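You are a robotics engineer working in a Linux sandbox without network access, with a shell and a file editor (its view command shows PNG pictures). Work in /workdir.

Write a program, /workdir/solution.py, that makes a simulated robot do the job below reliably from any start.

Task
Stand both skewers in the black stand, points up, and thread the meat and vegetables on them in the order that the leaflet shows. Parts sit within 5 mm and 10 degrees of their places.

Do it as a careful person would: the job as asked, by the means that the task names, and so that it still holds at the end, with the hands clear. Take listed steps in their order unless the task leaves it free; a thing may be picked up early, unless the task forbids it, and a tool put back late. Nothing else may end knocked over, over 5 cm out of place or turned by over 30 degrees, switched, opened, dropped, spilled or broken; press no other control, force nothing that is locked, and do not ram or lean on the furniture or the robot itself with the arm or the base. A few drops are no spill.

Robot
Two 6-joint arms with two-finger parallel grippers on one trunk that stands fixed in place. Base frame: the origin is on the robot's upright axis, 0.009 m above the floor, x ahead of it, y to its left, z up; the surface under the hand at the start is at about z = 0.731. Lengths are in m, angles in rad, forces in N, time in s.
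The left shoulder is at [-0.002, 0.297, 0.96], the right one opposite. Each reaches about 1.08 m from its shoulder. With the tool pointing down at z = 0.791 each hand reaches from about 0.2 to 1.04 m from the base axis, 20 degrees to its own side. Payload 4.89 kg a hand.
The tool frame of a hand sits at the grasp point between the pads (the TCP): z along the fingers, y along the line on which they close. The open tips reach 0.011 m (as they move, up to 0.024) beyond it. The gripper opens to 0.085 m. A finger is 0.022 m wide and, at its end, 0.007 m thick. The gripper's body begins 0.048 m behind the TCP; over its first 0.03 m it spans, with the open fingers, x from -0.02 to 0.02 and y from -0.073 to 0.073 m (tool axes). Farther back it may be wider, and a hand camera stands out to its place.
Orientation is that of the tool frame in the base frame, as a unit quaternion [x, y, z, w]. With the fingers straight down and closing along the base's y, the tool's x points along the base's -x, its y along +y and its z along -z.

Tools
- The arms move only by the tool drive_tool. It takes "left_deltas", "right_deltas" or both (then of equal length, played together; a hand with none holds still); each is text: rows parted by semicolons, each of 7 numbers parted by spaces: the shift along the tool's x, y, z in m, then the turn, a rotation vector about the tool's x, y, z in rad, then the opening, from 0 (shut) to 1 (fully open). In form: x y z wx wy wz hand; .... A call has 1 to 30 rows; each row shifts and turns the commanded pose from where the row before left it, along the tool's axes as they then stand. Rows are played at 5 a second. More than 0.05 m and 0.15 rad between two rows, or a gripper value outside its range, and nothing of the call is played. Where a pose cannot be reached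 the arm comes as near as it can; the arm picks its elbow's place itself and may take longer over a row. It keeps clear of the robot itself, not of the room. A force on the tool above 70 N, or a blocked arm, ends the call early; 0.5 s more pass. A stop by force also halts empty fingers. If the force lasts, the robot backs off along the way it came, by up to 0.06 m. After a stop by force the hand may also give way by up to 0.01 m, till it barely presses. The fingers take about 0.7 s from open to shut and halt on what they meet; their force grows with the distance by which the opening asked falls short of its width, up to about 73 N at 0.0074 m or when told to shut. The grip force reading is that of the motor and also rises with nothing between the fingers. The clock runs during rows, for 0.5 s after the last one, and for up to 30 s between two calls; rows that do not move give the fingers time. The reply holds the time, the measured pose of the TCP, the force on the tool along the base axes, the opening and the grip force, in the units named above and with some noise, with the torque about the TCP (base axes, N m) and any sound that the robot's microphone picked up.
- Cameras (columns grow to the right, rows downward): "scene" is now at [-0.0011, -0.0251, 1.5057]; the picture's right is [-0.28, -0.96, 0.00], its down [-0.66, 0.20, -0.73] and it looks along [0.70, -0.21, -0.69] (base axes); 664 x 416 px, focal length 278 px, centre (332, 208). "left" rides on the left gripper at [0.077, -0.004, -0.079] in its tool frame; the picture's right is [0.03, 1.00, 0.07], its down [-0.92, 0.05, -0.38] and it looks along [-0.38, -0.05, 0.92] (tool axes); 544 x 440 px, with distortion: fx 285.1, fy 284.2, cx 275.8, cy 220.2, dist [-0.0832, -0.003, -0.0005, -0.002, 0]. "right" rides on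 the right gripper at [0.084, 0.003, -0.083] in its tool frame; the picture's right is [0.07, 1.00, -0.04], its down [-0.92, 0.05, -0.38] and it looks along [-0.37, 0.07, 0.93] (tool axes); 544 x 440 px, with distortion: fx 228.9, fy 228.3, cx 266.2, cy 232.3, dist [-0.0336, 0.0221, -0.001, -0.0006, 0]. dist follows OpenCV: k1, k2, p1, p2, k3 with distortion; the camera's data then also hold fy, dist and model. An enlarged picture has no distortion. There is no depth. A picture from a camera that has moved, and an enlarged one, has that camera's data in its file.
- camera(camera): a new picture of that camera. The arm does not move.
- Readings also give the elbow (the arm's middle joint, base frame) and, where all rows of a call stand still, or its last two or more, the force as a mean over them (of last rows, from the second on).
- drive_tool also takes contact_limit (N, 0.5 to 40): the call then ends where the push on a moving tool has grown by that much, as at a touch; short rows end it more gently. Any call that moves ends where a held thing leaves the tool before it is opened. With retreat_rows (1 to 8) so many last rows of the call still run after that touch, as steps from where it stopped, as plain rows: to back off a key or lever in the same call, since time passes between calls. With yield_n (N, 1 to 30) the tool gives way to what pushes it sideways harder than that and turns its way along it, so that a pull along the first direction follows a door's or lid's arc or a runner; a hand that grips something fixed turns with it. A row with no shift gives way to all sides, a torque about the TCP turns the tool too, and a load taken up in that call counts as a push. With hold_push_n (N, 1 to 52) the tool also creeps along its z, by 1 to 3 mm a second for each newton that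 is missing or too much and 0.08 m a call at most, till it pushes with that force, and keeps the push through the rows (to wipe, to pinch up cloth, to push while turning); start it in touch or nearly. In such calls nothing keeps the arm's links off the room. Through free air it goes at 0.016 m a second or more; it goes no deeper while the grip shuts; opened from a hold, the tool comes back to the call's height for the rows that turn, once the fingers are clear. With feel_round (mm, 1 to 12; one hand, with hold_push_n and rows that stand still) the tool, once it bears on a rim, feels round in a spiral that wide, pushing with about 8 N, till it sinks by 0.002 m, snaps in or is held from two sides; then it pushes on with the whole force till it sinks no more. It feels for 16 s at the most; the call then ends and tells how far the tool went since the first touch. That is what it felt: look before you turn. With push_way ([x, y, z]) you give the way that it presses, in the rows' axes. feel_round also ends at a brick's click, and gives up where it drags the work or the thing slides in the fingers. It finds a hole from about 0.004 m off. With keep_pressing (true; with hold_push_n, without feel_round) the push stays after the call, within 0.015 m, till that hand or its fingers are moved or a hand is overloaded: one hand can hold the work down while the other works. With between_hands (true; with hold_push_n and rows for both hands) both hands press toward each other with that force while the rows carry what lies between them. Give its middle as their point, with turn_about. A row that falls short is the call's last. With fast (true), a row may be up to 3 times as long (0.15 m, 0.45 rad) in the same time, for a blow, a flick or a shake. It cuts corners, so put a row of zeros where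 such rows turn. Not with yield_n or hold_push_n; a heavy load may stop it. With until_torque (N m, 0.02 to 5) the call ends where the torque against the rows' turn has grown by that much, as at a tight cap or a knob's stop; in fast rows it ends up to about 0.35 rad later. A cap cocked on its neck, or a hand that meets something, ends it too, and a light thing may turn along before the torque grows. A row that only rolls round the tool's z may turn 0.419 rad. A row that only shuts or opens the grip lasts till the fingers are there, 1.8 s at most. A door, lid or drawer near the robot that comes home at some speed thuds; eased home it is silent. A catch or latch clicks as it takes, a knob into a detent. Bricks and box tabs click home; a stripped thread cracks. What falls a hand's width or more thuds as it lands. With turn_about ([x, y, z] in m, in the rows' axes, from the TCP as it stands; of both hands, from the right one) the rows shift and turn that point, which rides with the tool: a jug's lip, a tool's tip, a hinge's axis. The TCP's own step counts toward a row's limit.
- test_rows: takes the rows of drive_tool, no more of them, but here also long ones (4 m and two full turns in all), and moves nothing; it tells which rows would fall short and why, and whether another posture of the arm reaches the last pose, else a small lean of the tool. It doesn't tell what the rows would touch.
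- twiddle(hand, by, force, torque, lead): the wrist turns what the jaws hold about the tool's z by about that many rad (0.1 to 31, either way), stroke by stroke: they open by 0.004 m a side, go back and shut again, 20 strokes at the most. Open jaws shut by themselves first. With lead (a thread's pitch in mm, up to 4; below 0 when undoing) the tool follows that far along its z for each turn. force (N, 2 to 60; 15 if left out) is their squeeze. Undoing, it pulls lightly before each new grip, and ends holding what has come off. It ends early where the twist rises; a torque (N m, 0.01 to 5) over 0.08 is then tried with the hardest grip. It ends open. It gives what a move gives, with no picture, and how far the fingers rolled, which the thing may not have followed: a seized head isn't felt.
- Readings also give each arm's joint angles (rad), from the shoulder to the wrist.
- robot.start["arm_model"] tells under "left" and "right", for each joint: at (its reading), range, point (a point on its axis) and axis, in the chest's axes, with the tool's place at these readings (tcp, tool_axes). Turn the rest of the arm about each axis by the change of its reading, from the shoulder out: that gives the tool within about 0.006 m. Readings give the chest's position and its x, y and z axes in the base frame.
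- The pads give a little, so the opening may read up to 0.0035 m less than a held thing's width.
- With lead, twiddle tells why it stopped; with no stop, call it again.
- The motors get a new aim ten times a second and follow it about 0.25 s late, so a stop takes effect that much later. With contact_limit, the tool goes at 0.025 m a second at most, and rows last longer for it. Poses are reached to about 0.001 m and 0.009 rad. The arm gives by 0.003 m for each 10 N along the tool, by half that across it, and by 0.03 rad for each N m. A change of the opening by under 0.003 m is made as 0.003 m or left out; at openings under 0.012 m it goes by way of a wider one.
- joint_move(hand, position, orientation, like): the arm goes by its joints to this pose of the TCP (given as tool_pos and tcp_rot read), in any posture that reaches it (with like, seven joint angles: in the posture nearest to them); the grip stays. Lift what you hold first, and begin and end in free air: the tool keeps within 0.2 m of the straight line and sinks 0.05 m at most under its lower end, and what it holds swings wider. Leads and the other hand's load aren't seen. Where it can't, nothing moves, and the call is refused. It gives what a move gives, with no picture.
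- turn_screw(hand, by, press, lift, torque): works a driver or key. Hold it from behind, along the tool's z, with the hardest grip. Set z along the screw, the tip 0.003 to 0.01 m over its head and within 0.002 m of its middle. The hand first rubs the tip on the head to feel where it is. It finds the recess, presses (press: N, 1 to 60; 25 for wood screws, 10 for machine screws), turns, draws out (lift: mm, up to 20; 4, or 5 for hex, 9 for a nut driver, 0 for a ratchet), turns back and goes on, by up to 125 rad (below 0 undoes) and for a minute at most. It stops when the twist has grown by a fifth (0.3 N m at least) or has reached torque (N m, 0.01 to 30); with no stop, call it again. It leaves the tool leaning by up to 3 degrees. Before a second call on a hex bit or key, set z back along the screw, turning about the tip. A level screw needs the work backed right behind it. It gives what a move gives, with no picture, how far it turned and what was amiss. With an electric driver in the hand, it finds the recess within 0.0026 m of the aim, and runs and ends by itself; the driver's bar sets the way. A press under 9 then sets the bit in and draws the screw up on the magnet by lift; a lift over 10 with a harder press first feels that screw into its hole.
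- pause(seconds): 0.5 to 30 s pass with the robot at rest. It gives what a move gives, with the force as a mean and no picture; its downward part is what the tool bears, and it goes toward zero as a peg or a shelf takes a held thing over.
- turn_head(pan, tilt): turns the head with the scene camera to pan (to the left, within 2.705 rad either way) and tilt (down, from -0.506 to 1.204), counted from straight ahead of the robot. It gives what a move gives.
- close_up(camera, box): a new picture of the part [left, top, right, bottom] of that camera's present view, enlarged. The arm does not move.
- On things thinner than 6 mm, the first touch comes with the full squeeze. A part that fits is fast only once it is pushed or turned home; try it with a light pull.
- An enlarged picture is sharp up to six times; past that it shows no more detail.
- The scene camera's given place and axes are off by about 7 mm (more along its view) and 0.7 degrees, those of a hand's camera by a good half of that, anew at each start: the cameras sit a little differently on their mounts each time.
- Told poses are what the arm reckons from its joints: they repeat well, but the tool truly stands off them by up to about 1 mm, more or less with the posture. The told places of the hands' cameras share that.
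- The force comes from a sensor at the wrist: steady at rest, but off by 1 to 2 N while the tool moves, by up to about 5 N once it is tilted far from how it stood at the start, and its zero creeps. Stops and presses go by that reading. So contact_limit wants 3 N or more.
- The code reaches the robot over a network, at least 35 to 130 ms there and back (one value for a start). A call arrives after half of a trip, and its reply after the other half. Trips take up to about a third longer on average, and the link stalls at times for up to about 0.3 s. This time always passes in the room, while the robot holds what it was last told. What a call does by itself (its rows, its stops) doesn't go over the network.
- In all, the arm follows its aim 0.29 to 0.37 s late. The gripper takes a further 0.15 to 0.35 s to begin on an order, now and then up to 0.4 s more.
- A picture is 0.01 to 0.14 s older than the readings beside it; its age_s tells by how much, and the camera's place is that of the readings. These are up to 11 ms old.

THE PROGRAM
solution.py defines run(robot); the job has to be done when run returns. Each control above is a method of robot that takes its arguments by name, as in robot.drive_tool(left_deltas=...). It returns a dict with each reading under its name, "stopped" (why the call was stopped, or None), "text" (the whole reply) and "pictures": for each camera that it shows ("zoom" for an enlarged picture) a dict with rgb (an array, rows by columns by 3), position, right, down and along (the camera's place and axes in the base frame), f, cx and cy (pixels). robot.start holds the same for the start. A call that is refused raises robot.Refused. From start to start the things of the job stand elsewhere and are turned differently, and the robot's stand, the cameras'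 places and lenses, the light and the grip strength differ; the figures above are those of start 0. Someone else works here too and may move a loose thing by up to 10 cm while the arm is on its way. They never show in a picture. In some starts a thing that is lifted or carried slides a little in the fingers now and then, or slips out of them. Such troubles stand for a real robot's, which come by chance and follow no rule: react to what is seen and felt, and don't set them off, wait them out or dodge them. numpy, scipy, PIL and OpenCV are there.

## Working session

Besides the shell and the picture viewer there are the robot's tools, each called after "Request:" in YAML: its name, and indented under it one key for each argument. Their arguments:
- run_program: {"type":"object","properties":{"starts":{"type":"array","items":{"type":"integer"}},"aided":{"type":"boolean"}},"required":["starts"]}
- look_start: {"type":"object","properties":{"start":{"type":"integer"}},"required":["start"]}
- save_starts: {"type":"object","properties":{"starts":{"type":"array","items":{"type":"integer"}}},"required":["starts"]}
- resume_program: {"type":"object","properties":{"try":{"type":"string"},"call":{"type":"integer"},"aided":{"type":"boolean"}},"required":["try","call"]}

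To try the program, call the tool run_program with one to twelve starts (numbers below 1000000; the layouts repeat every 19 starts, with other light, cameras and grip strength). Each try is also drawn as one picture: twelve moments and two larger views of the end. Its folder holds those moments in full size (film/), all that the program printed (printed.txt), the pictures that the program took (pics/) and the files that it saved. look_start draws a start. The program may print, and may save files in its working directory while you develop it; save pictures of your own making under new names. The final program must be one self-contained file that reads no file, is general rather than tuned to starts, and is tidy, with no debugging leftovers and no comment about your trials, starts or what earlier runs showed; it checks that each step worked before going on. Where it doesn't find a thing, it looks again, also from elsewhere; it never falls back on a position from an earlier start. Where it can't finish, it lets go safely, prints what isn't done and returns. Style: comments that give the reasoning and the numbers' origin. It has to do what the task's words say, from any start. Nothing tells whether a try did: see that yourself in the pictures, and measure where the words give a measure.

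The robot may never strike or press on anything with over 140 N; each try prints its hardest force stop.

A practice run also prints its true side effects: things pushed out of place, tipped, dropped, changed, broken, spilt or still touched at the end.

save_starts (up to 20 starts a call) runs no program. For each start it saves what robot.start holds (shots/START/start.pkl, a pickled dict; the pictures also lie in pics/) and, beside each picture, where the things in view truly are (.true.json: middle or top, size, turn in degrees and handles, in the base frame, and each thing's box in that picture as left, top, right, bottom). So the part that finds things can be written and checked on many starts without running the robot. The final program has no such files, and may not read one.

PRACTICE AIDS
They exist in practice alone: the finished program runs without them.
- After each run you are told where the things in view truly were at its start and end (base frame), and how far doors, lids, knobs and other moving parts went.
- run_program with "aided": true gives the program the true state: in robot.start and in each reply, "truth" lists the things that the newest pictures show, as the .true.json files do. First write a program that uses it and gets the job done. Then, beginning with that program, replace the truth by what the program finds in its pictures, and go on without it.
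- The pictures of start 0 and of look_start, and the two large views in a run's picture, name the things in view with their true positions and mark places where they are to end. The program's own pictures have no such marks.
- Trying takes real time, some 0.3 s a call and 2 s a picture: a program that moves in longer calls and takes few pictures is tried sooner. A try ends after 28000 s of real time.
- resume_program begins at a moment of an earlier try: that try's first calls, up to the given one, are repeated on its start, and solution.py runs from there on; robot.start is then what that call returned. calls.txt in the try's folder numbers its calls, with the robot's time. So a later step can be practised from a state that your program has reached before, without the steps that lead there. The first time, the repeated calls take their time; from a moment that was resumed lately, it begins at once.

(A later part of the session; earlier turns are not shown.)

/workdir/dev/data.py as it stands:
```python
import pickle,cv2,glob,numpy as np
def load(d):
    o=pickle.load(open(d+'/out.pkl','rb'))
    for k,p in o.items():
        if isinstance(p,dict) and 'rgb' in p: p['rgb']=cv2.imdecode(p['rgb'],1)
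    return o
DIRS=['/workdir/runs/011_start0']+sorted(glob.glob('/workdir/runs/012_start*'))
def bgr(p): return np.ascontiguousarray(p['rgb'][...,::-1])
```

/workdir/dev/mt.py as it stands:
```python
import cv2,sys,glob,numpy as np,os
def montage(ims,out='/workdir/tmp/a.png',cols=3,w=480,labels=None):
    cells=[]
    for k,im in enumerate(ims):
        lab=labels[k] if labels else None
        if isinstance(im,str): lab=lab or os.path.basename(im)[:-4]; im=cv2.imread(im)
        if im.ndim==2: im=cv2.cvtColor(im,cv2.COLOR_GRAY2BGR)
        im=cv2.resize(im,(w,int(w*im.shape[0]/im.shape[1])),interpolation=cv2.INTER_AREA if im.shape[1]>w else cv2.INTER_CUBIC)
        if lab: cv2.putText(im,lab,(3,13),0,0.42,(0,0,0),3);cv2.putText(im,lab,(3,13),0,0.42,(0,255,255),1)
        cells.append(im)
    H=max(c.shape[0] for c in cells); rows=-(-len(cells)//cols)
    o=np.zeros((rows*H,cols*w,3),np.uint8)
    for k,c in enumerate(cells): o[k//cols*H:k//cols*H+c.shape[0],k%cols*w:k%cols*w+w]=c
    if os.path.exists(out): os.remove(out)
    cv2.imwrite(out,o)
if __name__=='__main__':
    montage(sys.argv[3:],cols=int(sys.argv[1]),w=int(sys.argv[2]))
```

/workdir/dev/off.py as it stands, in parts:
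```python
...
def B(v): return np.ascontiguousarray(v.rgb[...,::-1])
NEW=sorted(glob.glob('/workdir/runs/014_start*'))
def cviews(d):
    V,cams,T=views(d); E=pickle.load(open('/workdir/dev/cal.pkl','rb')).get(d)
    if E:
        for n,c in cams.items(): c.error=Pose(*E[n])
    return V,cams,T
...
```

```bash
cd /workdir; cat dev/parts/50_find.py; cat solution.py
```

```text
# ---------------------------------------------------------------- finding the things

SLIDE, SLIDE_AND_SPIN = (1, 1, 0, 0, 0, 0), (1, 1, 0, 0, 0, 1)


def hue_and_saturation(rgb):
    chroma = rgb @ REDNESS + 1j * (rgb @ [0, 0.866, -0.866])
    return np.angle(chroma, deg=True), np.abs(chroma) / (rgb.sum(-1) + 0.05)


def find_plate(views, shape, tint, z):
    """The pose of a flat thing on the table, its x away from the robot, and how well it fits."""
    best = (None, 0.0)
    for view in views:
        sight = view.sight(tint)
        for guess in search_level(*sight, shape, z, spins(180, 4), 5 * MM, 3):
            best = max(best, fit_outline(shape, guess, [sight], SLIDE_AND_SPIN, 10 * MM), key=lambda fit: fit[1])
    return best


@dataclass(eq=False)
class Piece:
    kind: Kind
    pose: Pose
    score: float


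def skin_match(view, kind, pose):
    """1 if the colour just inside this outline is the kind's, falling to 0 outside its ranges."""
    rim = outline(view, pose(kind.shape), 48)[0] - pose.p
    colours = sample(view.colours, view.pixels(pose.p + 0.87 * rim[None]))[0]
    skin = np.median(colours[np.argsort(colours @ kind.tint)[24:]], 0)  # the other half may be a cut face
    outside = [(value - np.clip(value, *limits)) / width
               for value, limits, width in zip(hue_and_saturation(skin), (kind.hue, kind.saturation), (8, 0.05))]
    return float(np.exp(-np.sum(np.square(outside))))


def find_pieces(view, ground):
    """Everything in this view that might be food; ground gives the height of the surface at a place."""
    found = []
    for kind in KINDS:
        sight, free = view.sight(kind.tint), SLIDE_AND_SPIN if kind.square else SLIDE
        z = ground(None) + BOARD_TOP / 2 + kind.height / 2
        for guess in search_level(*sight, kind.shape, z, spins(90, 30 if kind.square else 90), 2.5 * MM, 14):
            guess.p = view.on_level(view.pixels(guess.p), ground(guess.p) + kind.height / 2)
            if skin_match(view, kind, guess) > 0.2:
                pose, fit = fit_outline(kind.shape, guess, [sight], free, 4 * MM)
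                found.append(Piece(kind, pose, fit * skin_match(view, kind, pose)))
    return found


def find_bore(view, kind, pose):
    """The way from a piece's middle to the mouth of its bore, and how clearly that shows (0 to 1)."""
    cell, line = 0.25 * MM, unit(view.pose.p - pose.p)
    plane = turn_onto(UP, line)[:, :2]
    steps = np.arange(-80, 81) * cell
    grid = np.stack(np.meshgrid(steps, steps), -1)
    mouth = kind.height / 2 - 1.5 * MM  # it shows where the rounded lip ends
    patch = sample(view.colours, view.pixels(pose.p + grid @ plane.T))
    radius = np.linalg.norm(grid, axis=-1)
    face = np.median(patch[radius < 11 * MM], 0)
    # The bore is darker than the face, or has another colour where one sees through it.
    odd = np.clip(np.max(face - patch, -1) / (0.4 * face.max()) + 2 * np.linalg.norm(unit(patch) - unit(face), axis=-1), 0, 1)
    near = radius[52:-52, 52:-52]
    disc, ring = near < 3.9 * MM, (near > 4.5 * MM) & (near < 7 * MM)
    response = cv2.filter2D(odd.astype(np.float32), -1, (disc / disc.sum() - ring / ring.sum()).astype(np.float32))
    response[radius > 0.95 * mouth] = 0
    peak = response > 0.9 * response.max()
    if not peak.any():
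        return pose.axis, 0.0
    aside = plane @ grid[peak].mean(0) * (1 - mouth / np.linalg.norm(view.pose.p - pose.p))
    return unit(aside + line * np.sqrt(mouth ** 2 - aside @ aside)), float(response.max())


def slide_to_handle(view, skewer, reach):
    """Slide a skewer along itself to where steel, brass and steel follow each other; and that contrast."""
    toward = view.pose.p - skewer.p
    surface = HANDLE[2] * unit(toward - (toward @ skewer.axis) * skewer.axis)
    slides, run = np.arange(-reach, reach, 0.25 * MM), np.arange(-16, 52) * MM + MM / 2
    line = skewer.p + surface + (slides[:, None] + run)[..., None] * skewer.axis
    colours = sample(view.colours, view.pixels(line))
    brass = np.clip(colours @ YELLOWNESS / (colours.sum(-1) + 0.1) / 0.2, 0, 1)
    handle = brass[:, (run > 0) & (run < 16 * MM)].mean(1)  # the guard may hide its upper half
    tang, shaft = brass[:, run < 0].mean(1), brass[:, run > GUARD[1]].mean(1)
    best = np.argmax(handle - tang - 0.3 * shaft)
    return skewer + slides[best] * skewer.axis, float(handle[best] - max(tang[best], shaft[best]))


def find_skewers(view, z):
    """Scores and rough poses of skewers that lie at this height: a bright line from a brass patch."""
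    hue, saturation = hue_and_saturation(view.colours)
    scale = view.scale(view.on_level(np.array(view.rgb.shape[1::-1]) / 2, z))
    brass = np.float32(np.minimum(saturation, 0.36) * ((hue > 24) & (hue < 65) & (view.colours[..., 0] > 0.4)))
    brass = cv2.GaussianBlur(brass, (0, 0), min(4 * MM * scale, 20))
    seeds = np.argwhere((brass == cv2.dilate(brass, np.ones((15, 15)))) & (brass > 0.15))
    ways = np.array([level(angle * DEG) for angle in range(360)])
    along, across = np.arange(28, 165, 4) * MM, np.arange(-12, 13) * MM
    offsets = ways[:, None, None] * along[:, None] + np.cross(UP, ways)[:, None, None] * across[:, None, None]
    blue = np.ascontiguousarray(view.colours[..., 2])  # steel outshines the wood most in blue
    found = []
    for seed in sorted(seeds, key=lambda seed: -brass[tuple(seed)])[:12]:
        handle = view.on_level(seed[::-1], z)
        fan = sample(blue, view.pixels(handle + offsets.reshape(360, -1, 3))).reshape(offsets.shape[:3])
        ridge = np.minimum(fan[:, 4:-4] - fan[:, :-8], fan[:, 4:-4] - fan[:, 8:])
        ridge = np.clip(ridge / 0.25, 0, 1).mean(-1) + 0.05 * ridge.mean(-1)
        way, line = np.unravel_index(ridge.argmax(), ridge.shape)
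        shoulder = handle + np.cross(UP, ways[way]) * across[line + 4] - ways[way] * HANDLE[1] / 2
        skewer, contrast = slide_to_handle(view, Pose(shoulder, turn_onto(UP, ways[way])), 20 * MM)
        if ridge.max() > 0.4 and contrast > 0.3:
            found.append((float(ridge.max()) * contrast, skewer))
    return found


def close_sight(view, kind, place):
    """As View.sight, but with the onion's rings, glints and other gaps under 5 mm filled in."""
    size = 2 * int(2.5 * MM * view.scale(place)) + 1
    disc = cv2.getStructuringElement(cv2.MORPH_ELLIPSE, (size, size))
    return view, cv2.morphologyEx(view.sight(kind.tint)[1], cv2.MORPH_CLOSE, disc)


def measure_piece(views, kind, near):
    """A piece's whole pose from close views: its place from the outlines, its axis from the bore."""
    sights = [close_sight(view, kind, near) for view in views]

    def best_fit(place, turns, free, reach):
        return max((fit_outline(kind.shape, Pose(place, turn), sights, free, reach) for turn in turns),
                   key=lambda fit: fit[1])

    faces = spins(90, 30 if kind.square else 90)
    pose, fit = best_fit(near, faces, (1, 1, 1, 0, 0, kind.square), 8 * MM)
    for _ in range(2):
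        bores = [way * clear for way, clear in (find_bore(view, kind, pose) for view in views) if clear > 0.4]
        if not bores:  # no bore from above: it lies on its side
            lying = [spin @ rot(LEFT * np.pi / 2) for spin in spins(180, 22.5)]
            pose, fit = best_fit(pose.p, lying, (1, 1, 1, 0, 0, 1), 6 * MM)
            break
        lean = turn_onto(UP, np.sum(bores, 0))
        pose, fit = best_fit(pose.p, [lean @ face for face in faces], (1, 1, 1, 0, 0, kind.square), 3 * MM)
    return Piece(kind, pose, fit * skin_match(views[0], kind, pose))


def skewer_plane(view, skewer, reach, length):
    """The normal of the plane through the camera and a skewer, from both edges of its first length."""
    parts = [(z, radius) for low, high, radius in (TANG, HANDLE, SHAFT)
             for z in np.arange(low + 5 * MM, min(high - 3 * MM, length), 2 * MM)]
    run, radii = np.array(parts).T
    aside = unit(np.cross(skewer.axis, view.pose.p - skewer.p))
    cell = 0.25 * MM
    half = int((reach + 10 * MM) / cell)
    strip = sample(view.colours, view.pixels(skewer(run[:, None] * UP)[:, None]
                                             + (np.arange(-half, half + 1) * cell)[:, None] * aside))
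    edges = np.linalg.norm(np.gradient(cv2.GaussianBlur(strip, (7, 1), 1.2), axis=1), axis=-1)
    edges = edges / (edges + 0.04)  # so that the glint down the middle counts no more than the edges
    both = np.array([np.roll(row, shift) * np.roll(row, -shift)
                     for row, shift in zip(edges, np.rint(radii / cell).astype(int))]) ** 0.5
    ends = np.array(list(itertools.product(np.arange(-reach, reach, cell), repeat=2)))
    share = (run - run[0]) / np.ptp(run)
    columns = np.rint((ends[:, :1] * (1 - share) + ends[:, 1:] * share) / cell).astype(int) + half
    scores = both[np.arange(len(run)), columns].mean(1)
    best = ends[scores > 0.97 * scores.max()].mean(0)
    low, high = skewer(run[[0, -1], None] * UP) + best[:, None] * aside - view.pose.p
    return unit(np.cross(low, high)), float(scores.max() - np.median(scores))


def skewer_in_planes(skewer, points, normals):
    """The skewer, moved onto the line in which two planes meet."""
    normals = np.array(normals)
    axis = unit(np.cross(*normals))
    shift = np.linalg.lstsq(normals, ((np.array(points) - skewer.p) * normals).sum(1), rcond=None)[0]
    return Pose(skewer.p + shift, turn_onto(skewer.axis, axis * np.sign(axis @ skewer.axis)) @ skewer.m)
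import sys,pickle; sys.path.insert(0,'/workdir/dev')
from main import *
def run(robot):
    out={}; T={}
    cu=robot.close_up; last={}
    class Rb:
        start=robot.start; Refused=robot.Refused
        def __getattr__(s,k): return getattr(robot,k)
        def close_up(s,**kw):
            r=robot.close_up(**kw); last['p']=r['pictures']['zoom']; last['box']=kw['box']; note(r.get('truth')); return r
    def note(tr):
        for t in tr or []:
            if not any(k[0]==t['name'] and apart(k[1:],t['centre'])<0.02 for k in T): T[(t['name'],*t['centre'][:2])]=t
    rb=Rb(); L,Rt=Arm(rb,'left'),Arm(rb,'right'); S=Camera(rb,'scene')
    def keep(k,cam,X,r,**kw):
        cam.look(np.array(X),r); p=dict(last['p']); p['rgb']=cv2.imencode('.png',p['rgb'])[1]; p.update(kw); p['cam']=cam.name; p['box']=last['box']
        if cam.arm: p['P'],p['M'],p['width']=cam.arm.pose.p,cam.arm.pose.m,cam.arm.width
        out[k]=p
    park={L:[0.4,0.55,1.1],Rt:[0.32,-0.80,1.1]}
    for h in (L,Rt): h.drive(h.aim+max(0,1.06-h.aim.p[2])*UP); h.swing(Pose(np.array(park[h]),hand_axes(0,0,0)))
    note(robot.camera(camera='scene').get('truth'))
    for i,y in enumerate((0.25,-0.2,-0.65)): keep('tile%d'%i,S,[0.8,y,0.74],0.2)
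    keep('cards',S,[1.05,-0.15,0.86],0.28)
    st=[t for t in T.values() if t['name']=='skewer stand']; st=np.array(st[0]['centre'] if st else [0.89,-0.15,0.755])
    rs=[t for t in T.values() if t['name']=='skewer rest']; rs=np.array(rs[0]['centre'] if rs else [0.7,-0.15,0.755])
    def campose(h,X,M,d): return pose_with(M,h.camera.mount.p,np.array(X)+d)
    def go(h,pose):
        if not h.posture(pose): return False
        try: h.swing(pose)
        except Setback as e: print(e); return False
        h.drive(h.aim); return True
    for h in (Rt,L):
        X=st+[0.15,0.12*h.side,0.07]; b=bearing(X-h.base)
        for i,(az,t,ro,d,ox,oy) in enumerate([(-30,55,0,.7,30,20),(0,40,-70,.38,-30,20),(0,40,-70,.38,30,-25),(-30,40,-140,.45,-30,20),(30,25,-140,.38,-30,-25),(30,55,0,.7,-30,20),(0,40,70,.38,30,20),(0,40,70,.38,-30,-25),(-30,25,140,.38,30,-25)]):
            C=hand_axes(b-az*DEG*h.side,t*DEG,-ro*DEG*h.side); M=C@rot([ox*DEG*h.side,0,0])@rot(LEFT*(22+oy)*DEG)
            if go(h,campose(h,X,M,-d*C[:,2])): keep('%s_cal%d'%(h.name,i),h.camera,X,0.2)
            else: print('no',h.name,i)
        for nm,Y in (('stand',st),('rest',rs)):
            M=hand_axes(bearing(Y-h.base)-h.side*10*DEG,49*DEG); f=unit(M[:,2]*[1,1,0]); s=np.cross(UP,f)
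            for i,d in enumerate((-0.16*f+0.42*UP,-0.02*f+0.42*UP) if nm=='stand' else (-0.13*AHEAD+0.33*UP,0.0*f+0.33*UP)):
                if go(h,campose(h,Y,M,d)): keep('%s_%s%d'%(h.name,nm,i),h.camera,Y,0.14)
            h.drive(h.aim+(1.08-h.aim.p[2])*UP)
        things=[t for t in T.values() if t['name'].split()[-1] in('round','chunk','tomato','cube','ball') and (t['centre'][1]<-0.1)==(h.side<0)]
        for j,t in enumerate(things):
            Y=np.array(t['centre']); M=hand_axes(bearing(Y-h.base)-h.side*10*DEG,49*DEG); f=unit(M[:,2]*[1,1,0])
            ps=[campose(h,Y,M,0.22*UP-k*f) for k in (0.11,0.01)]; top=ps[0]+(1.06-ps[0].p[2])*UP
            if not h.reaches(top,*ps) or not go(h,top): print('unreached',t); continue
            for k,p in enumerate(ps): h.drive(p,rest=1); keep('%s_pc%d_%d'%(h.name,j,k),h.camera,Y,0.06,thing=t)
            if j<2: keep(h.name+'_fing%d'%j,h.camera,h.pose.p,0.045)
            h.drive(top)
        h.swing(Pose(np.array(park[h]),hand_axes(0,0,0)))
    out['truth']=list(T.values())
    pickle.dump(out,open('out.pkl','wb'))
```

```bash
cd /workdir; ls runs; cat dev/off.py; cat runs/008*/solution.py | head -120
```

```text
002_start1
003_start0
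004_start0
006_start0
007_start0
008_start0
009_start0
010_start0
011_start0
011_start1
011_start11
011_start16
011_start18
011_start21
011_start3
011_start4
011_start5
011_start8
012_start1
012_start11
012_start16
012_start18
012_start3
012_start4
012_start5
012_start8
013_start6
014_start10
014_start12
014_start13
014_start14
014_start15
014_start17
014_start28
014_start6
014_start7
import pickle,glob,sys,time
from main import *
from data import load
from mt import montage
np.set_printoptions(precision=2,suppress=True,linewidth=200)
class Cam:
    def __init__(s,name): s.name=name; s.error=Pose(np.zeros(3)); s.arm=None if name=='scene' else name
def views(d):
    o=load(d); cams={n:Cam(n) for n in ('left','right','scene')}; V={}
    for k,p in o.items():
        if k=='truth' or p.get('dist') is not None: continue
        n=p.get('cam') or (k.split('_')[0] if '_' in k else 'scene')
        V[k]=View(cams[n],p); V[k].raw=p
    return V,cams,o['truth']
def B(v): return np.ascontiguousarray(v.rgb[...,::-1])
NEW=sorted(glob.glob('/workdir/runs/014_start*'))
def cviews(d):
    V,cams,T=views(d); E=pickle.load(open('/workdir/dev/cal.pkl','rb')).get(d)
    if E:
        for n,c in cams.items(): c.error=Pose(*E[n])
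    return V,cams,T
def rectv(v,O,a,b,lim,s,gamma=1,grid=0):
    uu=lim[0]+np.arange(int((lim[1]-lim[0])*s))/s; vv=lim[3]-np.arange(int((lim[3]-lim[2])*s))/s
    X=O+uu[None,:,None]*a*MM+vv[:,None,None]*b*MM; uv=v.pixels(X).astype(np.float32)
    im=(255*(cv2.remap(B(v),uv[...,0],uv[...,1],cv2.INTER_CUBIC)/255.)**gamma).astype(np.uint8)
    if grid:
      for u in range(-500,501,grid):
        x=int((u-lim[0])*s); cv2.putText(im,str(u),(x-10,12),0,0.33,(0,255,255))
        for w in range(-500,501,grid):
            y=int((lim[3]-w)*s); cv2.circle(im,(x,y),1,(0,0,255),-1); cv2.putText(im,str(w),(0,y+4),0,0.33,(0,255,255))
    return im
def tz(T): return min(t['foot_top_z'][0] for t in T if t['tilt']==0)
def kind_of(t): return next((k for k in KINDS if k.name in t['name']),None)
def overlay(v,X,half,items,size=220,gamma=1):
    "crop about point X with outlines of point clouds"
    u=v.pixels(X); s=size/(2*half*v.scale(X)); A=np.array([[s,0,size/2-s*u[0]],[0,s,size/2-s*u[1]]])
    im=(255*(cv2.warpAffine(B(v),A,(size,size),flags=cv2.INTER_CUBIC)/255.)**gamma).astype(np.uint8)
    for pts,col in zip(items,itertools.cycle([(255,255,0),(0,255,0),(255,0,255)])):
        for p in v.pixels(outline(v,pts,36)[0] if len(pts)>3 else pts): cv2.circle(im,tuple(np.rint((A[:,:2]@p+A[:,2])*8).astype(int).tolist()),7,col,-1,cv2.LINE_AA,3)
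    return im
import sys; sys.path.insert(0,'/workdir/dev')
from lib1 import *
def dv(a): a=np.radians(a); return np.array([np.cos(a),np.sin(a),0])
def scene(robot,X,w):
    p=robot.start['pictures']['scene']; return zoom(robot,'scene',p,X,w)
def run(robot):
    L,h=Hand(robot,'left'),Hand(robot,'right')
    L.jump([0.5,0.5,1.05],tool(0,0))
    d=dv(-103); G=np.array([0.685,-0.169,0.758])-0.029*d; P0=np.array([-0.003,0,0.015])
    M=tool(77,45,True); P=G-M@P0
    h.jump(P+0.1*Z,M); h.move(P+0.03*Z,grip=0.3,still=3); h.pic()
    h.move(P,step=0.005,contact_limit=6); h.show('down'); h.pic()
    h.move(grip=0,still=5); h.show('shut'); h.pic()
    h.move(P+0.15*Z,step=0.02,still=3); h.show('lifted'); h.pic()
    S=np.array([0.874,-0.188,0.767])-0.055*dv(-102)
    M=tool(15,45); P=S+0.083*Z-M@P0
    h.jump(P+0.12*Z,M); h.show('jumped'); print(h.q)
    h.move(P+0.01*Z,still=3); h.show('above'); h.pic(); h.zoom(S+0.035*Z,2.2); scene(robot,S+0.05*Z,110)
    r=h.move(P-0.03*Z,step=0.002,contact_limit=8); h.show('in'); print(h.P-P, r['text'][:300]); h.move(still=3); h.show('rest'); h.pic(); h.zoom(S+0.035*Z,2.2)
```

View /workdir/start0/pics/000_scene.png

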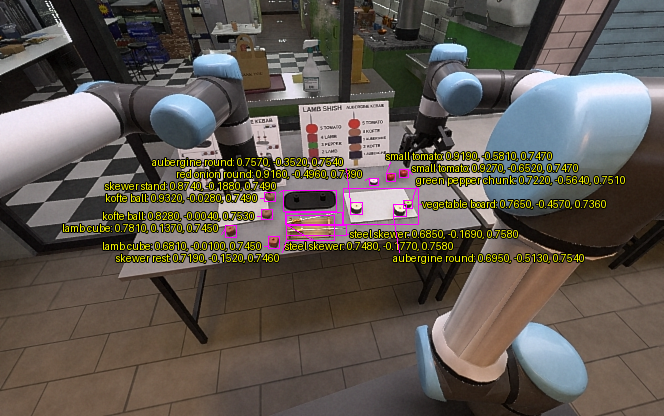

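```bash
cd /workdir; cat dev/lib1.py; echo ------; cat runs/009*/solution.py; echo -----; cat runs/009*/printed.txt | cut -c1-220 | head -70; echo ----; cat runs/010*/solution.py; cat runs/010*/printed.txt | cut -c1-200 | head -60
```

```text
from lib0 import *
Z=np.array([0,0,1.])
def unit(v): v=np.asarray(v,float); return v/np.linalg.norm(v)
class Hand:
    def __init__(s,robot,name):
        s.robot,s.name=robot,name; s.side=1 if name=='left' else -1
        s.base=np.array([0.06,0.42*s.side,0.96]); s.read(robot.start); s.sync(); s.grip=min(1,s.width/0.085)
    def read(s,r):
        n=s.name; s.r=r
        s.P=np.array(r[n+'_tool_pos']); s.M=R.from_quat(r[n+'_tcp_rot']).as_matrix()
        s.F=np.array(r[n+'_contact_force']); s.T=np.array(r[n+'_torque']); s.width=r[n+'_gripper_width']; s.gf=r[n+'_grip_force']; s.q=np.array(r[n+'_joint angles'])
    def sync(s): s.cP,s.cM=s.P.copy(),s.M.copy()
    def ik(s,P,M):
        z=M[:,2]; W=P-0.242*z-s.base; rho=np.hypot(*W[:2])
        phi=np.arctan2(W[1],W[0])+s.side*np.arcsin(0.134/rho)
        u=np.array([np.cos(phi),np.sin(phi),0]); a=np.cross(Z,u); n=-unit(np.cross(a,z))
        W4=W-0.1*n; r,h=W4@u,W4[2]; d=np.hypot(r,h)
        c=(d*d-0.425**2-0.392**2)/(2*0.425*0.392)
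        if abs(c)>1: return None
        q3=np.arccos(c); q1=np.arctan2(r,h)-np.arctan2(0.392*np.sin(q3),0.425+0.392*c)
        q4=q1+q3+np.arctan2(n[2],n@u); q5=np.arccos(-s.side*z@a)
        q6=s.side*np.arctan2(np.cross(n,M[:,0])@z,-n@M[:,0])
        return np.array([-s.side*phi,q1,0,q3,q4,q5,q6])
    def jump(s,P,M):
        q=s.ik(np.asarray(P),M); assert q is not None and abs(q[6])<3.05,q
        r=s.robot.joint_move(hand=s.name,position=[float(v) for v in P],orientation=quat(M),like=[float(v) for v in q])
        s.read(r); s.cP,s.cM=np.array(P,float),M
        if r['stopped'] or np.abs(s.q-q).max()>0.05: print('jump',r['stopped'],q.round(3),s.q)
        return r
    def move(s,P=None,M=None,grip=None,step=0.03,turn=0.12,still=0,**kw):
        P=s.cP if P is None else np.asarray(P,float); M=s.cM if M is None else M
        if grip is not None: s.grip=grip
        w=R.from_matrix(s.cM.T@M).as_rotvec(); d=P-s.cP
        n=max(1,int(np.ceil(max(np.linalg.norm(d)/step,np.linalg.norm(w)/turn))))
        rows=[];Mi=s.cM; dM=R.from_rotvec(w/n).as_matrix()
        for i in range(n):
            rows.append([*(Mi.T@d/n),*(w/n),s.grip]); Mi=Mi@dM
        rows+=[[0]*6+[s.grip]]*still
        for i in range(0,len(rows),30):
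            r=s.robot.drive_tool(**{s.name+'_deltas':';'.join(' '.join('%.6f'%v for v in row) for row in rows[i:i+30])},**kw)
            s.read(r)
            if r['stopped']: print('stopped:',r['stopped']); s.sync(); return r
        s.cP,s.cM=P.copy(),M
        return r
    def show(s,tag=''):
        print(tag,'t',s.r['time_s'],'P',s.P,'err',(1000*(s.P-s.cP)).round(1),'F',s.F,'T',s.T,'w',s.width,'gf',s.gf)
    def pic(s): 
        r=s.robot.camera(camera=s.name); s.truth=r.get('truth'); s.p=r['pictures'][s.name]; return s.p
    def zoom(s,X,k):
        return zoom(s.robot,s.name,s.p,X,544/k)['pictures']['zoom']
def campose(h,X,M,dist):
    "TCP so that camera is dist above X"
    c=h.M.T@(h.p['position']-h.P)
    return np.asarray(X)+dist*Z-M@c
------
import sys; sys.path.insert(0,'/workdir/dev')
from lib1 import *
def dv(a): a=np.radians(a); return np.array([np.cos(a),np.sin(a),0])
def extra(r): return [l for l in r['text'].split('\n') if not l.startswith(('left','right','chest','head','time'))]
def run(robot):
    L,h=Hand(robot,'left'),Hand(robot,'right'); h.grip=0
    sp=robot.camera(camera='scene')['pictures']['scene']
    def scene(X,w): return zoom(robot,'scene',sp,X,w)
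    P=h.P.copy()
    r=h.move(P-0.004*Z,step=0.001,still=3); h.show('pushed'); print(extra(r))
    r=h.move(P+0.002*Z,step=0.001,still=3); h.show('pull'); print(extra(r))
    r=h.move(P+0.006*Z,step=0.001,still=3); h.show('pull'); print(extra(r))
    r=h.move(P-0.01*Z,step=0.001,contact_limit=6); h.show('again'); print(extra(r),r.keys()); h.sync()
    h.move(grip=0.4,still=4); h.show('open')
    h.move(h.cP-0.06*h.cM[:,2]); h.move(h.cP+0.1*Z); h.pic()
    print([t for t in h.truth if t['name'].startswith(('steel','skewer st'))])
    # onion
    M=tool(-25,49,True); P0=np.array([-0.009,0,0.021])
    X=np.array([0.916,-0.496,0.731]); P=X+0.005*Z-M@P0
    h.jump(P+0.15*Z,M); h.move(P+0.01*Z,grip=0.65,still=2); h.show('over')
    r=h.move(P-0.01*Z,step=0.001,contact_limit=4); h.show('touch'); print(extra(r),h.P-P); h.sync()
    h.move(h.cP+0.003*Z,still=2); h.show('up')
    for w in (42,38.5,44,37.5,44,36.5,44,37.5):
        h.move(grip=w/85,still=4); h.show('w%.1f'%w)
    h.pic(); h.zoom(X+0.016*Z,3)
    G=h.M.T@(X-h.P); print('G',G)
    h.move(h.cP+0.27*Z,still=3); h.show('lift'); h.pic()
    tip=np.array([0.885,-0.135,0.965]); M=tool(-10,49,True); P=tip-M@G
    h.move(P+0.02*Z,M,still=3); h.show('at'); print(h.q); h.pic(); h.zoom(tip,3); scene(tip-0.05*Z,130)
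    for z in (0.015,0.03,0.06,0.10,0.14,0.175):
        r=h.move(P-z*Z,step=0.003,contact_limit=5); h.show('down %.3f'%z); print(extra(r))
        if z in(0.03,0.14): h.pic(); scene(tip-0.08*Z,130)
        if np.linalg.norm(h.P-h.cP)>0.002: h.sync(); break
    h.move(still=3); h.show('rest'); print(h.P-P)
    h.move(grip=0.65,still=4); h.show('open'); h.pic()
    h.move(h.cP-0.06*dv(-10)+0.02*Z); h.move(h.cP+0.1*Z); h.pic()
    print([t for t in h.truth if t['name'].startswith(('steel','red','skewer st'))])
-----
pushed t 28.4 P [ 0.8735 -0.1372  0.8327] err [-0.1  0.   4. ] F [-2.9 -1.  12.4] T [-0.04  0.03  0.08] w 0.0047 gf 70.0
[]
pull t 31.0 P [ 0.8738 -0.1372  0.8327] err [ 0.2  0.  -2. ] F [-0.7 -0.7  4. ] T [ 0.01 -0.08  0.1 ] w 0.0047 gf 69.8
[]
pull t 33.2 P [ 0.8734 -0.1373  0.8357] err [-0.2 -0.1 -3. ] F [-1.4 -0.4 -0.2] T [-0.07 -0.08  0.04] w 0.0047 gf 70.5
[]
stopped: stopped in row 9 (right hand): the force on the tool changed by as much as was asked; the commanded pose now lies on the row's line, as far along as the tool got
again t 35.5 P [ 0.8736 -0.1372  0.8328] err [0. 0. 0.] F [-0.8 -1.1  1. ] T [ 0.06 -0.12  0.13] w 0.0047 gf 70.3
["stopped in row 9 (right hand): the force on the tool changed by as much as was asked; the commanded pose now lies on the row's line, as far along as the tool got"] dict_keys(['stopped', 'text', 'time_s', 'left_tool_pos
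open t 37.8 P [ 0.8736 -0.1372  0.8328] err [0. 0. 0.] F [-0.8 -1.   0.5] T [ 0.03 -0.07  0.13] w 0.0339 gf 0.2
[{'name': 'skewer stand', 'centre': [0.873, -0.188, 0.749], 'size': [0.22, 0.11, 0.036], 'yaw': -102.0, 'tilt': 0, 'foot_top_z': [0.731, 0.767]}, {'name': 'steel skewer', 'centre': [0.885, -0.135, 0.853], 'size': [0.033,
over t 46.5 P [ 0.9073 -0.4921  0.7668] err [ 0.3 -0.3  0.2] F [-0.2 -0.3  0.1] T [-0.02 -0.02  0.12] w 0.0562 gf 0.0
stopped: stopped in row 19 (right hand): the force on the tool changed by as much as was asked; the commanded pose now lies on the row's line, as far along as the tool got
touch t 50.8 P [ 0.9072 -0.4917  0.753 ] err [0. 0. 0.] F [-0.4 -0.2  0.9] T [ 0.   -0.03  0.14] w 0.0562 gf 0.6
["stopped in row 19 (right hand): the force on the tool changed by as much as was asked; the commanded pose now lies on the row's line, as far along as the tool got"] [ 2.12659899e-04  9.73276687e-05 -3.56962583e-03]
up t 52.1 P [ 0.9072 -0.4919  0.7561] err [ 0.  -0.2  0.1] F [-0.1 -0.1  0.1] T [-0.03  0.    0.1 ] w 0.0562 gf 0.1
w42.0 t 54.1 P [ 0.9072 -0.4919  0.7561] err [ 0.  -0.2  0.1] F [-0.2 -0.2  0.2] T [-0.02 -0.01  0.12] w 0.0421 gf 0.0
w38.5 t 55.7 P [ 0.9072 -0.4919  0.7561] err [ 0.  -0.2  0.1] F [-0.1 -0.1  0.4] T [-0.02  0.01  0.11] w 0.0386 gf 0.1
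w44.0 t 57.8 P [ 0.9072 -0.4919  0.7561] err [ 0.  -0.2  0.1] F [0.  0.  0.4] T [-0.03  0.03  0.1 ] w 0.0441 gf 0.1
w37.5 t 59.8 P [ 0.9072 -0.4919  0.7561] err [ 0.  -0.2  0.1] F [0.  0.  0.4] T [-0.03  0.02  0.1 ] w 0.0382 gf 1.7
w44.0 t 61.8 P [ 0.9072 -0.4919  0.7561] err [ 0.  -0.2  0.1] F [ 0.  -0.1  0.4] T [-0.02  0.03  0.1 ] w 0.0441 gf 0.0
w36.5 t 63.8 P [ 0.9072 -0.4918  0.7562] err [ 0.  -0.1  0.2] F [-0.1  0.1  0.5] T [-0.04  0.    0.1 ] w 0.0378 gf 6.8
w44.0 t 65.7 P [ 0.9072 -0.4918  0.7562] err [ 0.  -0.1  0.2] F [-0.1  0.   0.3] T [-0.04  0.01  0.1 ] w 0.0441 gf 0.0
w37.5 t 67.5 P [ 0.9072 -0.4918  0.7562] err [ 0.  -0.1  0.2] F [-0.1  0.   0.3] T [-0.04  0.02  0.09] w 0.0378 gf 4.2
G [-0.01262773  0.0001293   0.02388815]
lift t 70.8 P [ 0.9069 -0.4915  1.0258] err [-0.3  0.2 -0.2] F [-0.2  0.4  0.3] T [-0.06  0.02  0.01] w 0.0378 gf 3.8
at t 74.7 P [ 0.8761 -0.1334  1.0101] err [ 0.7 -0.2 -0.1] F [-0.8 -0.2  0.2] T [-0.03 -0.07  0.08] w 0.0378 gf 3.7
[ 0.276  0.724  0.     1.323  2.848  1.908 -2.834]
down 0.015 t 77.8 P [ 0.8762 -0.1335  0.9756] err [ 0.8 -0.3  0.4] F [-0.6  0.   0.1] T [-0.04 -0.04  0.09] w 0.0378 gf 4.1
[]
down 0.030 t 79.7 P [ 0.8762 -0.1335  0.96  ] err [ 0.8 -0.3 -0.2] F [-0.8 -0.4  0.5] T [ 0.01 -0.02  0.15] w 0.0378 gf 3.9
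[]
down 0.060 t 82.6 P [ 0.8758 -0.1335  0.9301] err [ 0.4 -0.3 -0.1] F [-0.9  0.   0.3] T [-0.02 -0.05  0.1 ] w 0.0378 gf 4.4
[]
down 0.100 t 86.0 P [ 0.8759 -0.1333  0.8896] err [ 0.5 -0.1 -0.6] F [-0.6 -0.2  0.8] T [0.   0.02 0.12] w 0.0378 gf 4.0
[]
down 0.140 t 89.5 P [ 0.8758 -0.1332  0.8494] err [ 0.4 -0.  -0.8] F [-1.   0.1  0.5] T [-0.05 -0.04  0.09] w 0.0378 gf 3.9
[]
stopped: stopped in row 10 (right hand): the force on the tool changed by as much as was asked; the commanded pose now lies on the row's line, as far along as the tool got
down 0.175 t 92.2 P [ 0.8754 -0.1331  0.8271] err [0. 0. 0.] F [-0.5 -0.2  1.1] T [-0.02 -0.01  0.12] w 0.0378 gf 3.9
["stopped in row 10 (right hand): the force on the tool changed by as much as was asked; the commanded pose now lies on the row's line, as far along as the tool got"]
rest t 93.6 P [ 0.8754 -0.1332  0.8271] err [ 0.  -0.1  0. ] F [-0.3 -0.3  0.6] T [-0.02  0.    0.12] w 0.0378 gf 4.3
[-2.64119040e-05 -1.93765844e-05 -1.63102307e-01]
open t 95.6 P [ 0.8754 -0.1332  0.8271] err [ 0.  -0.1  0. ] F [-0.5 -0.4  0.5] T [-0.02 -0.01  0.13] w 0.0558 gf 0.1
[{'name': 'skewer stand', 'centre': [0.873, -0.188, 0.749], 'size': [0.22, 0.11, 0.036], 'yaw': -102.0, 'tilt': 0, 'foot_top_z': [0.731, 0.767]}, {'name': 'steel skewer', 'centre': [0.885, -0.135, 0.853], 'size': [0.033,
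----
import sys; sys.path.insert(0,'/workdir/dev')
from lib1 import *
def dv(a): a=np.radians(a); return np.array([np.cos(a),np.sin(a),0])
def extra(r): return [l for l in r['text'].split('\n') if not l.startswith(('left','right','chest','head','time'))]
def run(robot):
    L,Rt=Hand(robot,'left'),Hand(robot,'right')
    def test(h,name,X,az,w0):
        M=tool(az,49,True); P0=np.array([-0.009,0,0.021]); X=np.array(X); P=X+0.005*Z-M@P0
        h.jump(P+0.15*Z,M); h.move(P+0.05*Z,grip=(w0+14)/85,still=2); h.pic(); h.zoom(X+0.02*Z,4); h.move(P,still=2)
        s=''
        for d in (1,0,-1,-2,-3,-4,-6):
            r=h.move(grip=(w0+d)/85,still=3); s+=' %.1f:%.1f/%.1f'%(w0+d,h.width*1000,h.gf)+str(extra(r) or '')
            if d==-1: h.pic(); h.zoom(X+0.02*Z,3)
            h.move(grip=(w0+5)/85,still=1)
        r=h.move(grip=0,still=5); s+=' shut:%.1f/%.1f'%(h.width*1000,h.gf)+str(extra(r) or '')
        print(name,s)
        h.move(grip=(w0+14)/85,still=3); h.move(P+0.05*Z); h.zoom(X+0.02*Z,4); h.move(P+0.15*Z)
    L.jump([0.5,0.5,1.05],tool(0,0))
    test(Rt,'onion',[0.916,-0.496,0.731],-25,38)
    test(Rt,'tomato',[0.919,-0.581,0.731],-45,36)
    test(Rt,'pepper',[0.722,-0.564,0.741],-70,32)
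    test(Rt,'aub',[0.757,-0.352,0.741],-25,45)
    Rt.jump([0.5,-0.6,1.05],tool(0,0))
    test(L,'lamb',[0.781,0.137,0.731],18,33)
    test(L,'kofte',[0.828,-0.004,0.741],-45,40)
stopped: stopped in row 4 (right hand): the held thing left the tool; the commanded pose is now the measured one
onion  39.0:39.4/0.0 38.0:38.2/1.0 37.0:39.4/0.1['stopped in row 4 (right hand): the held thing left the tool; the commanded pose is now the measured one'] 36.0:37.8/7.7 35.0:37.4/10.9 34.0:37.1/17.3 
stopped: stopped in row 4 (right hand): the held thing left the tool; the commanded pose is now the measured one
tomato  37.0:37.4/0.1 36.0:36.3/0.0 35.0:35.9/1.1 34.0:35.1/5.8 33.0:34.3/0.5['stopped in row 4 (right hand): the held thing left the tool; the commanded pose is now the measured one'] 32.0:34.3/11.7 
pepper  33.0:32.4/6.6 32.0:32.8/4.3 31.0:32.4/4.6 30.0:31.6/6.5 29.0:30.8/7.1 28.0:29.6/8.1 26.0:28.1/8.4 shut:15.6/72.0
aub  46.0:46.0/0.1 45.0:45.6/0.8 44.0:45.2/4.2 43.0:44.9/8.4 42.0:44.5/11.2 41.0:44.1/17.6 39.0:43.7/27.5 shut:42.5/69.1
lamb  34.0:34.3/0.0 33.0:33.1/0.3 32.0:33.1/3.4 31.0:32.8/9.1 30.0:32.4/12.6 29.0:32.4/18.1 27.0:32.0/34.5 shut:31.2/72.7
stopped: stopped in row 4 (left hand): the held thing left the tool; the commanded pose is now the measured one
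kofte  41.0:41.7/0.0 40.0:40.6/0.1 39.0:40.2/0.9 38.0:39.4/5.5 37.0:39.4/6.9['stopped in row 4 (left hand): the held thing left the tool; the commanded pose is now the measured one'] 36.0:38.6/10.5 34
```

```bash
cd /workdir; cat dev/sv1.py; echo ----; cat dev/lf.py; echo ----; cat dev/cal3.py; cat dev/mt.py; cat dev/data.py; ls shots
```

```text
from off import *
from data import DIRS
ims=[]
import main; main.WITHIN_REACH=((0.5,1.05),(-1,0.6))
for d in DIRS+NEW:
    V,cams,T=cviews(d); z=tz(T); tiles=[V['tile%d'%i] for i in range(3)]; t0=time.time()
    tr=lambda n:[t for t in T if n in t['name']]
    P,q=find_plate(tiles[1:2],STAND,DARKNESS/0.6,z); off=(P.p-tr('stand')[0]['centre'])*[1,1,0]
    cams['scene'].error.p-=off@tiles[0].told.m
    s='%s st %.2f'%(d[-7:],q)
    for n,S,tint in (('rest',REST,YELLOWNESS/0.4),('vegetable',BOARDS[0],-DARKNESS/0.4),('meat',BOARDS[1],-DARKNESS/0.4)):
        P,q=find_plate(tiles,S,tint,z); s+=' %s %.2f/%d'%(n[:3],q,apart(P.p,tr(n)[0]['centre'])*1000 if tr(n) else -1)
        if n!='rest' and d in NEW[:4] and tr(n): t=tr(n)[0]; P=Pose(at_height(t['centre'],z),rot(UP*(t['yaw']+90)*DEG)); ims.append(overlay(tiles[0 if n=='meat' else 2],P.p,0.17,[P(S)],480))
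    for q,P in find_skewers(tiles[1],z+SKEWER_ON_REST): s+=' sk %.2f/%d'%(q,min(apart(P(UP*0.086),t['centre']) for t in tr('steel'))*1000)
    C=sorted([p for v in tiles for p in find_pieces(v,lambda p:z+0.003*(p is not None)) if p.pose.p[0]<1.045],key=lambda p:-p.score); A=[]
    for p in C:
        if all(apart(p.pose.p,a.pose.p)>0.025 for a in A): A.append(p)
    good=[];marg=[]
    for t in T:
        K=kind_of(t)
        if not K: continue
        m=[a for a in A if apart(a.pose.p,t['centre'])<0.02]
        if not m or m[0].kind is not K: s+=' MISS %s %s'%(K.name,[(a.kind.name,round(a.score,2)) for a in m])
        else:
            good.append(m[0].score); marg.append(m[0].score-max([c.score for c in C if c.kind is not K and apart(c.pose.p,t['centre'])<0.02]+[0]))
        if m: A.remove(m[0])
    print(s,'min %.2f marg %.2f'%(min(good),min(marg)),[(a.kind.name[:3],round(a.score,2),*a.pose.p[:2].round(2).tolist()) for a in A[:2]],'%.1fs'%(time.time()-t0))
montage(ims,cols=4,w=480)
----
from off import *
ims=[]
for d in NEW[:6]:
    V,cams,T=cviews(d); vs=[v for k,v in V.items() if '_cal' in k or k in('cards','tile1')]; z=tz(T)
    X=[]
    for a,ua,b,ub in matched_features(vs):
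        p,g=crossing(a,ua,b,ub); X.append(p[(g<1.5*MM)&((a.rays(ua)*b.rays(ub)).sum(1)<0.97)])
    X=np.vstack(X); im=rectv(V['cards'],np.array([1.05,-0.15,z]),-LEFT,AHEAD,(-550,550,-200,250),0.8)
    for p in X[(X[:,2]>z+0.02)&(X[:,2]<z+0.4)]: cv2.circle(im,(int((550-(p[1]+0.15)*1000)*.8),int((250-(p[0]-1.05)*1000)*.8)),1,(255,255-int(min(255,(p[2]-z)*1000)),0),-1)
    ims.append(im)
    Y=X[(X[:,2]>z+0.045)&(X[:,2]<z+0.35)&(X[:,0]<1.35)]; rng=np.random.default_rng(0)
    for k in range(3):
        tri=Y[rng.integers(len(Y),size=(300,3))]; n=unit(np.cross(tri[:,1]-tri[:,0],tri[:,2]-tri[:,0])); on=(abs(Y@n.T-(n*tri[:,0]).sum(1))<0.003)&(abs(n[:,0])>.5); b=on.sum(0).argmax(); I=Y[on[:,b]]
        if len(I)<10: break
        n=np.linalg.svd(I-I.mean(0),full_matrices=False)[2][2]; n*=-np.sign(n[0]); s=unit(np.cross(UP,n))
        print(d[-7:],len(I),'lean %.1f yaw %.1f'%(np.arcsin(n[2])/DEG,bearing(-n)/DEG),np.percentile(I@s,[0,1,99,100]).round(3)*1000,(I[:,2].max()-z).round(3)); Y=Y[abs((Y-I.mean(0))@n)>0.005]
        if len(Y)<10: break
montage(ims,cols=2,w=880)
----
from off import *
from cal2 import rectv
E={}; ims=[]
for d in NEW:
    V,cams,T=views(d); vs=[v for k,v in V.items() if '_cal' in k or k in('cards','tile1')]
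    t=time.time(); P=matched_features(vs); m,nu=correct_cameras(vs,P)
    print(d[-7:],len(P),len(m),(m<1).sum(),np.median(m[m<1]).round(2),'nu',(nu.std()*1000).round(2),round(time.time()-t,1),*[np.r_[c.error.p,Rotation.from_matrix(c.error.m).as_rotvec()].round(4)*1000 for c in cams.values()])
    for n in ('right','left'):
        v=V[n+'_fing0']; tp=Pose(v.raw['P'],v.raw['M']); o=[]
        for s in (-1,1):
            g=rectv(v,tp([0.011,s*0.0425,0]),tp.m[:,1]*s,tp.m[:,2],(-10,10,-2,18),10).mean(2)
            y=np.argmax(np.diff(g[140:190].mean(0))[95:135])+95; z=np.argmin(np.diff(g[:,y-12:y-4].mean(1))[60:130])+60
            o.append((s*(y-100+.5)/10,18-z/10))
        o=np.array(o); ims.append([o[:,0].mean(),np.diff(o[:,0])[0],o[:,1].mean(),np.diff(o[:,1])[0]])
    E[d]={n:c.error for n,c in cams.items()}
print(np.mean(ims,0),np.std(ims,0),np.ptp(ims,axis=0))
pickle.dump({d:{n:(e.p,e.m) for n,e in c.items()} for d,c in E.items()},open('cal.pkl','wb'))
import cv2,sys,glob,numpy as np,os
def montage(ims,out='/workdir/tmp/a.png',cols=3,w=480,labels=None):
    cells=[]
    for k,im in enumerate(ims):
        lab=labels[k] if labels else None
        if isinstance(im,str): lab=lab or os.path.basename(im)[:-4]; im=cv2.imread(im)
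        if im.ndim==2: im=cv2.cvtColor(im,cv2.COLOR_GRAY2BGR)
        im=cv2.resize(im,(w,int(w*im.shape[0]/im.shape[1])),interpolation=cv2.INTER_AREA if im.shape[1]>w else cv2.INTER_CUBIC)
        if lab: cv2.putText(im,lab,(3,13),0,0.42,(0,0,0),3);cv2.putText(im,lab,(3,13),0,0.42,(0,255,255),1)
        cells.append(im)
    H=max(c.shape[0] for c in cells); rows=-(-len(cells)//cols)
    o=np.zeros((rows*H,cols*w,3),np.uint8)
    for k,c in enumerate(cells): o[k//cols*H:k//cols*H+c.shape[0],k%cols*w:k%cols*w+w]=c
    if os.path.exists(out): os.remove(out)
    cv2.imwrite(out,o)
if __name__=='__main__':
    montage(sys.argv[3:],cols=int(sys.argv[1]),w=int(sys.argv[2]))
import pickle,cv2,glob,numpy as np
def load(d):
    o=pickle.load(open(d+'/out.pkl','rb'))
    for k,p in o.items():
        if isinstance(p,dict) and 'rgb' in p: p['rgb']=cv2.imdecode(p['rgb'],1)
    return o
DIRS=['/workdir/runs/011_start0']+sorted(glob.glob('/workdir/runs/012_start*'))
def bgr(p): return np.ascontiguousarray(p['rgb'][...,::-1])
0
1
10
1000
1001
1002
1003
1004
1005
1006
1007
1008
1009
1010
11
12
13
14
15
16
17
18
19
2
20
21
28
3
30
38
4
49
5
57
6
68
7
8
9
```

```bash
cd /workdir/dev; cat > t1.py <<'E'
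from off import *
V,c,T=cviews(NEW[5]); print(NEW[5],list(V)); print(T[:3])
V2,c,T=cviews(NEW[4])
V3,c,T=cviews(NEW[6])
montage([B(V['right_rest0']),B(V['right_rest1']),B(V2['cards']),B(V3['tile1']),B(V['right_stand0']),B(V['right_stand1'])],cols=3,w=560)
s=pickle.load(open('/workdir/shots/0/start.pkl','rb')); print(s['arm_model']['right']); print(s.keys())
E
python t1.py
```

```text
/workdir/runs/014_start17 ['tile0', 'tile1', 'tile2', 'cards', 'right_cal0', 'right_cal1', 'right_cal2', 'right_cal3', 'right_cal4', 'right_cal5', 'right_cal6', 'right_cal7', 'right_cal8', 'right_stand0', 'right_stand1', 'right_rest0', 'right_rest1', 'right_pc0_0', 'right_pc0_1', 'right_fing0', 'right_pc1_0', 'right_pc1_1', 'right_fing1', 'right_pc2_0', 'right_pc2_1', 'right_pc3_0', 'right_pc3_1', 'right_pc4_0', 'right_pc4_1', 'right_pc5_0', 'right_pc5_1', 'left_cal0', 'left_cal1', 'left_cal2', 'left_cal4', 'left_cal5', 'left_cal6', 'left_cal7', 'left_cal8', 'left_stand0', 'left_stand1', 'left_rest0', 'left_rest1', 'left_pc0_0', 'left_pc0_1', 'left_fing0', 'left_pc1_0', 'left_pc1_1', 'left_fing1', 'left_pc2_0', 'left_pc2_1', 'left_pc3_0', 'left_pc3_1']
[{'name': 'skewer stand', 'centre': [0.888, -0.199, 0.752], 'size': [0.22, 0.11, 0.036], 'yaw': 96.0, 'tilt': 0, 'foot_top_z': [0.734, 0.77]}, {'name': 'steel skewer', 'centre': [0.689, -0.135, 0.761], 'size': [0.033, 0.033, 0.224], 'yaw': -172.0, 'tilt': 90, 'foot_top_z': [0.744, 0.778]}, {'name': 'steel skewer', 'centre': [0.74, -0.141, 0.761], 'size': [0.033, 0.033, 0.224], 'yaw': -178.0, 'tilt': 90, 'foot_top_z': [0.744, 0.778]}]
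{'at': [-0.35395, 0.07103, 0.0, 1.71287, 1.78512, 1.57027, -0.35378], 'range': [[-2.96706, 2.96706], [-1.65806, 1.95477], [0.0, 0.0], [0.03491, 2.86234], [-1.15192, 4.76475], [-2.96706, 2.96706], [-3.05433, 3.05433]], 'point': [[0.06, -0.42, 0.0], [0.1078, -0.2906, 0.0], [0.1078, -0.2906, 0.0], [0.0908, -0.4239, 0.4239], [0.4501, -0.5567, 0.341], [0.4941, -0.4376, 0.341], [0.5881, -0.4722, 0.2411]], 'axis': [[0.0, 0.0, 1.0], [0.3466, 0.938, 0.0], [0.0, 0.0, 0.0], [0.3466, 0.938, 0.0], [-0.3466, -0.938, 0.0], [-0.938, 0.3466, -0.0011], [0.0012, 0.0001, -1.0]], 'slides': [False, False, False, False, False, False, False], 'tcp': [0.5882, -0.4722, 0.099], 'tool_axes': [[-1.0, 0.0002, -0.0012], [0.0002, 1.0, 0.0001], [0.0012, 0.0001, -1.0]]}
dict_keys(['stopped', 'text', 'time_s', 'left_tool_pos', 'left_tcp_rot', 'left_contact_force', 'left_torque', 'left_gripper_width', 'left_grip_force', 'left_joint angles', 'left_elbow', 'right_tool_pos', 'right_tcp_rot', 'right_contact_force', 'right_torque', 'right_gripper_width', 'right_grip_force', 'right_joint angles', 'right_elbow', 'chest position', 'chest axes', 'head pan, tilt', 'pictures', 'arm_model'])
```

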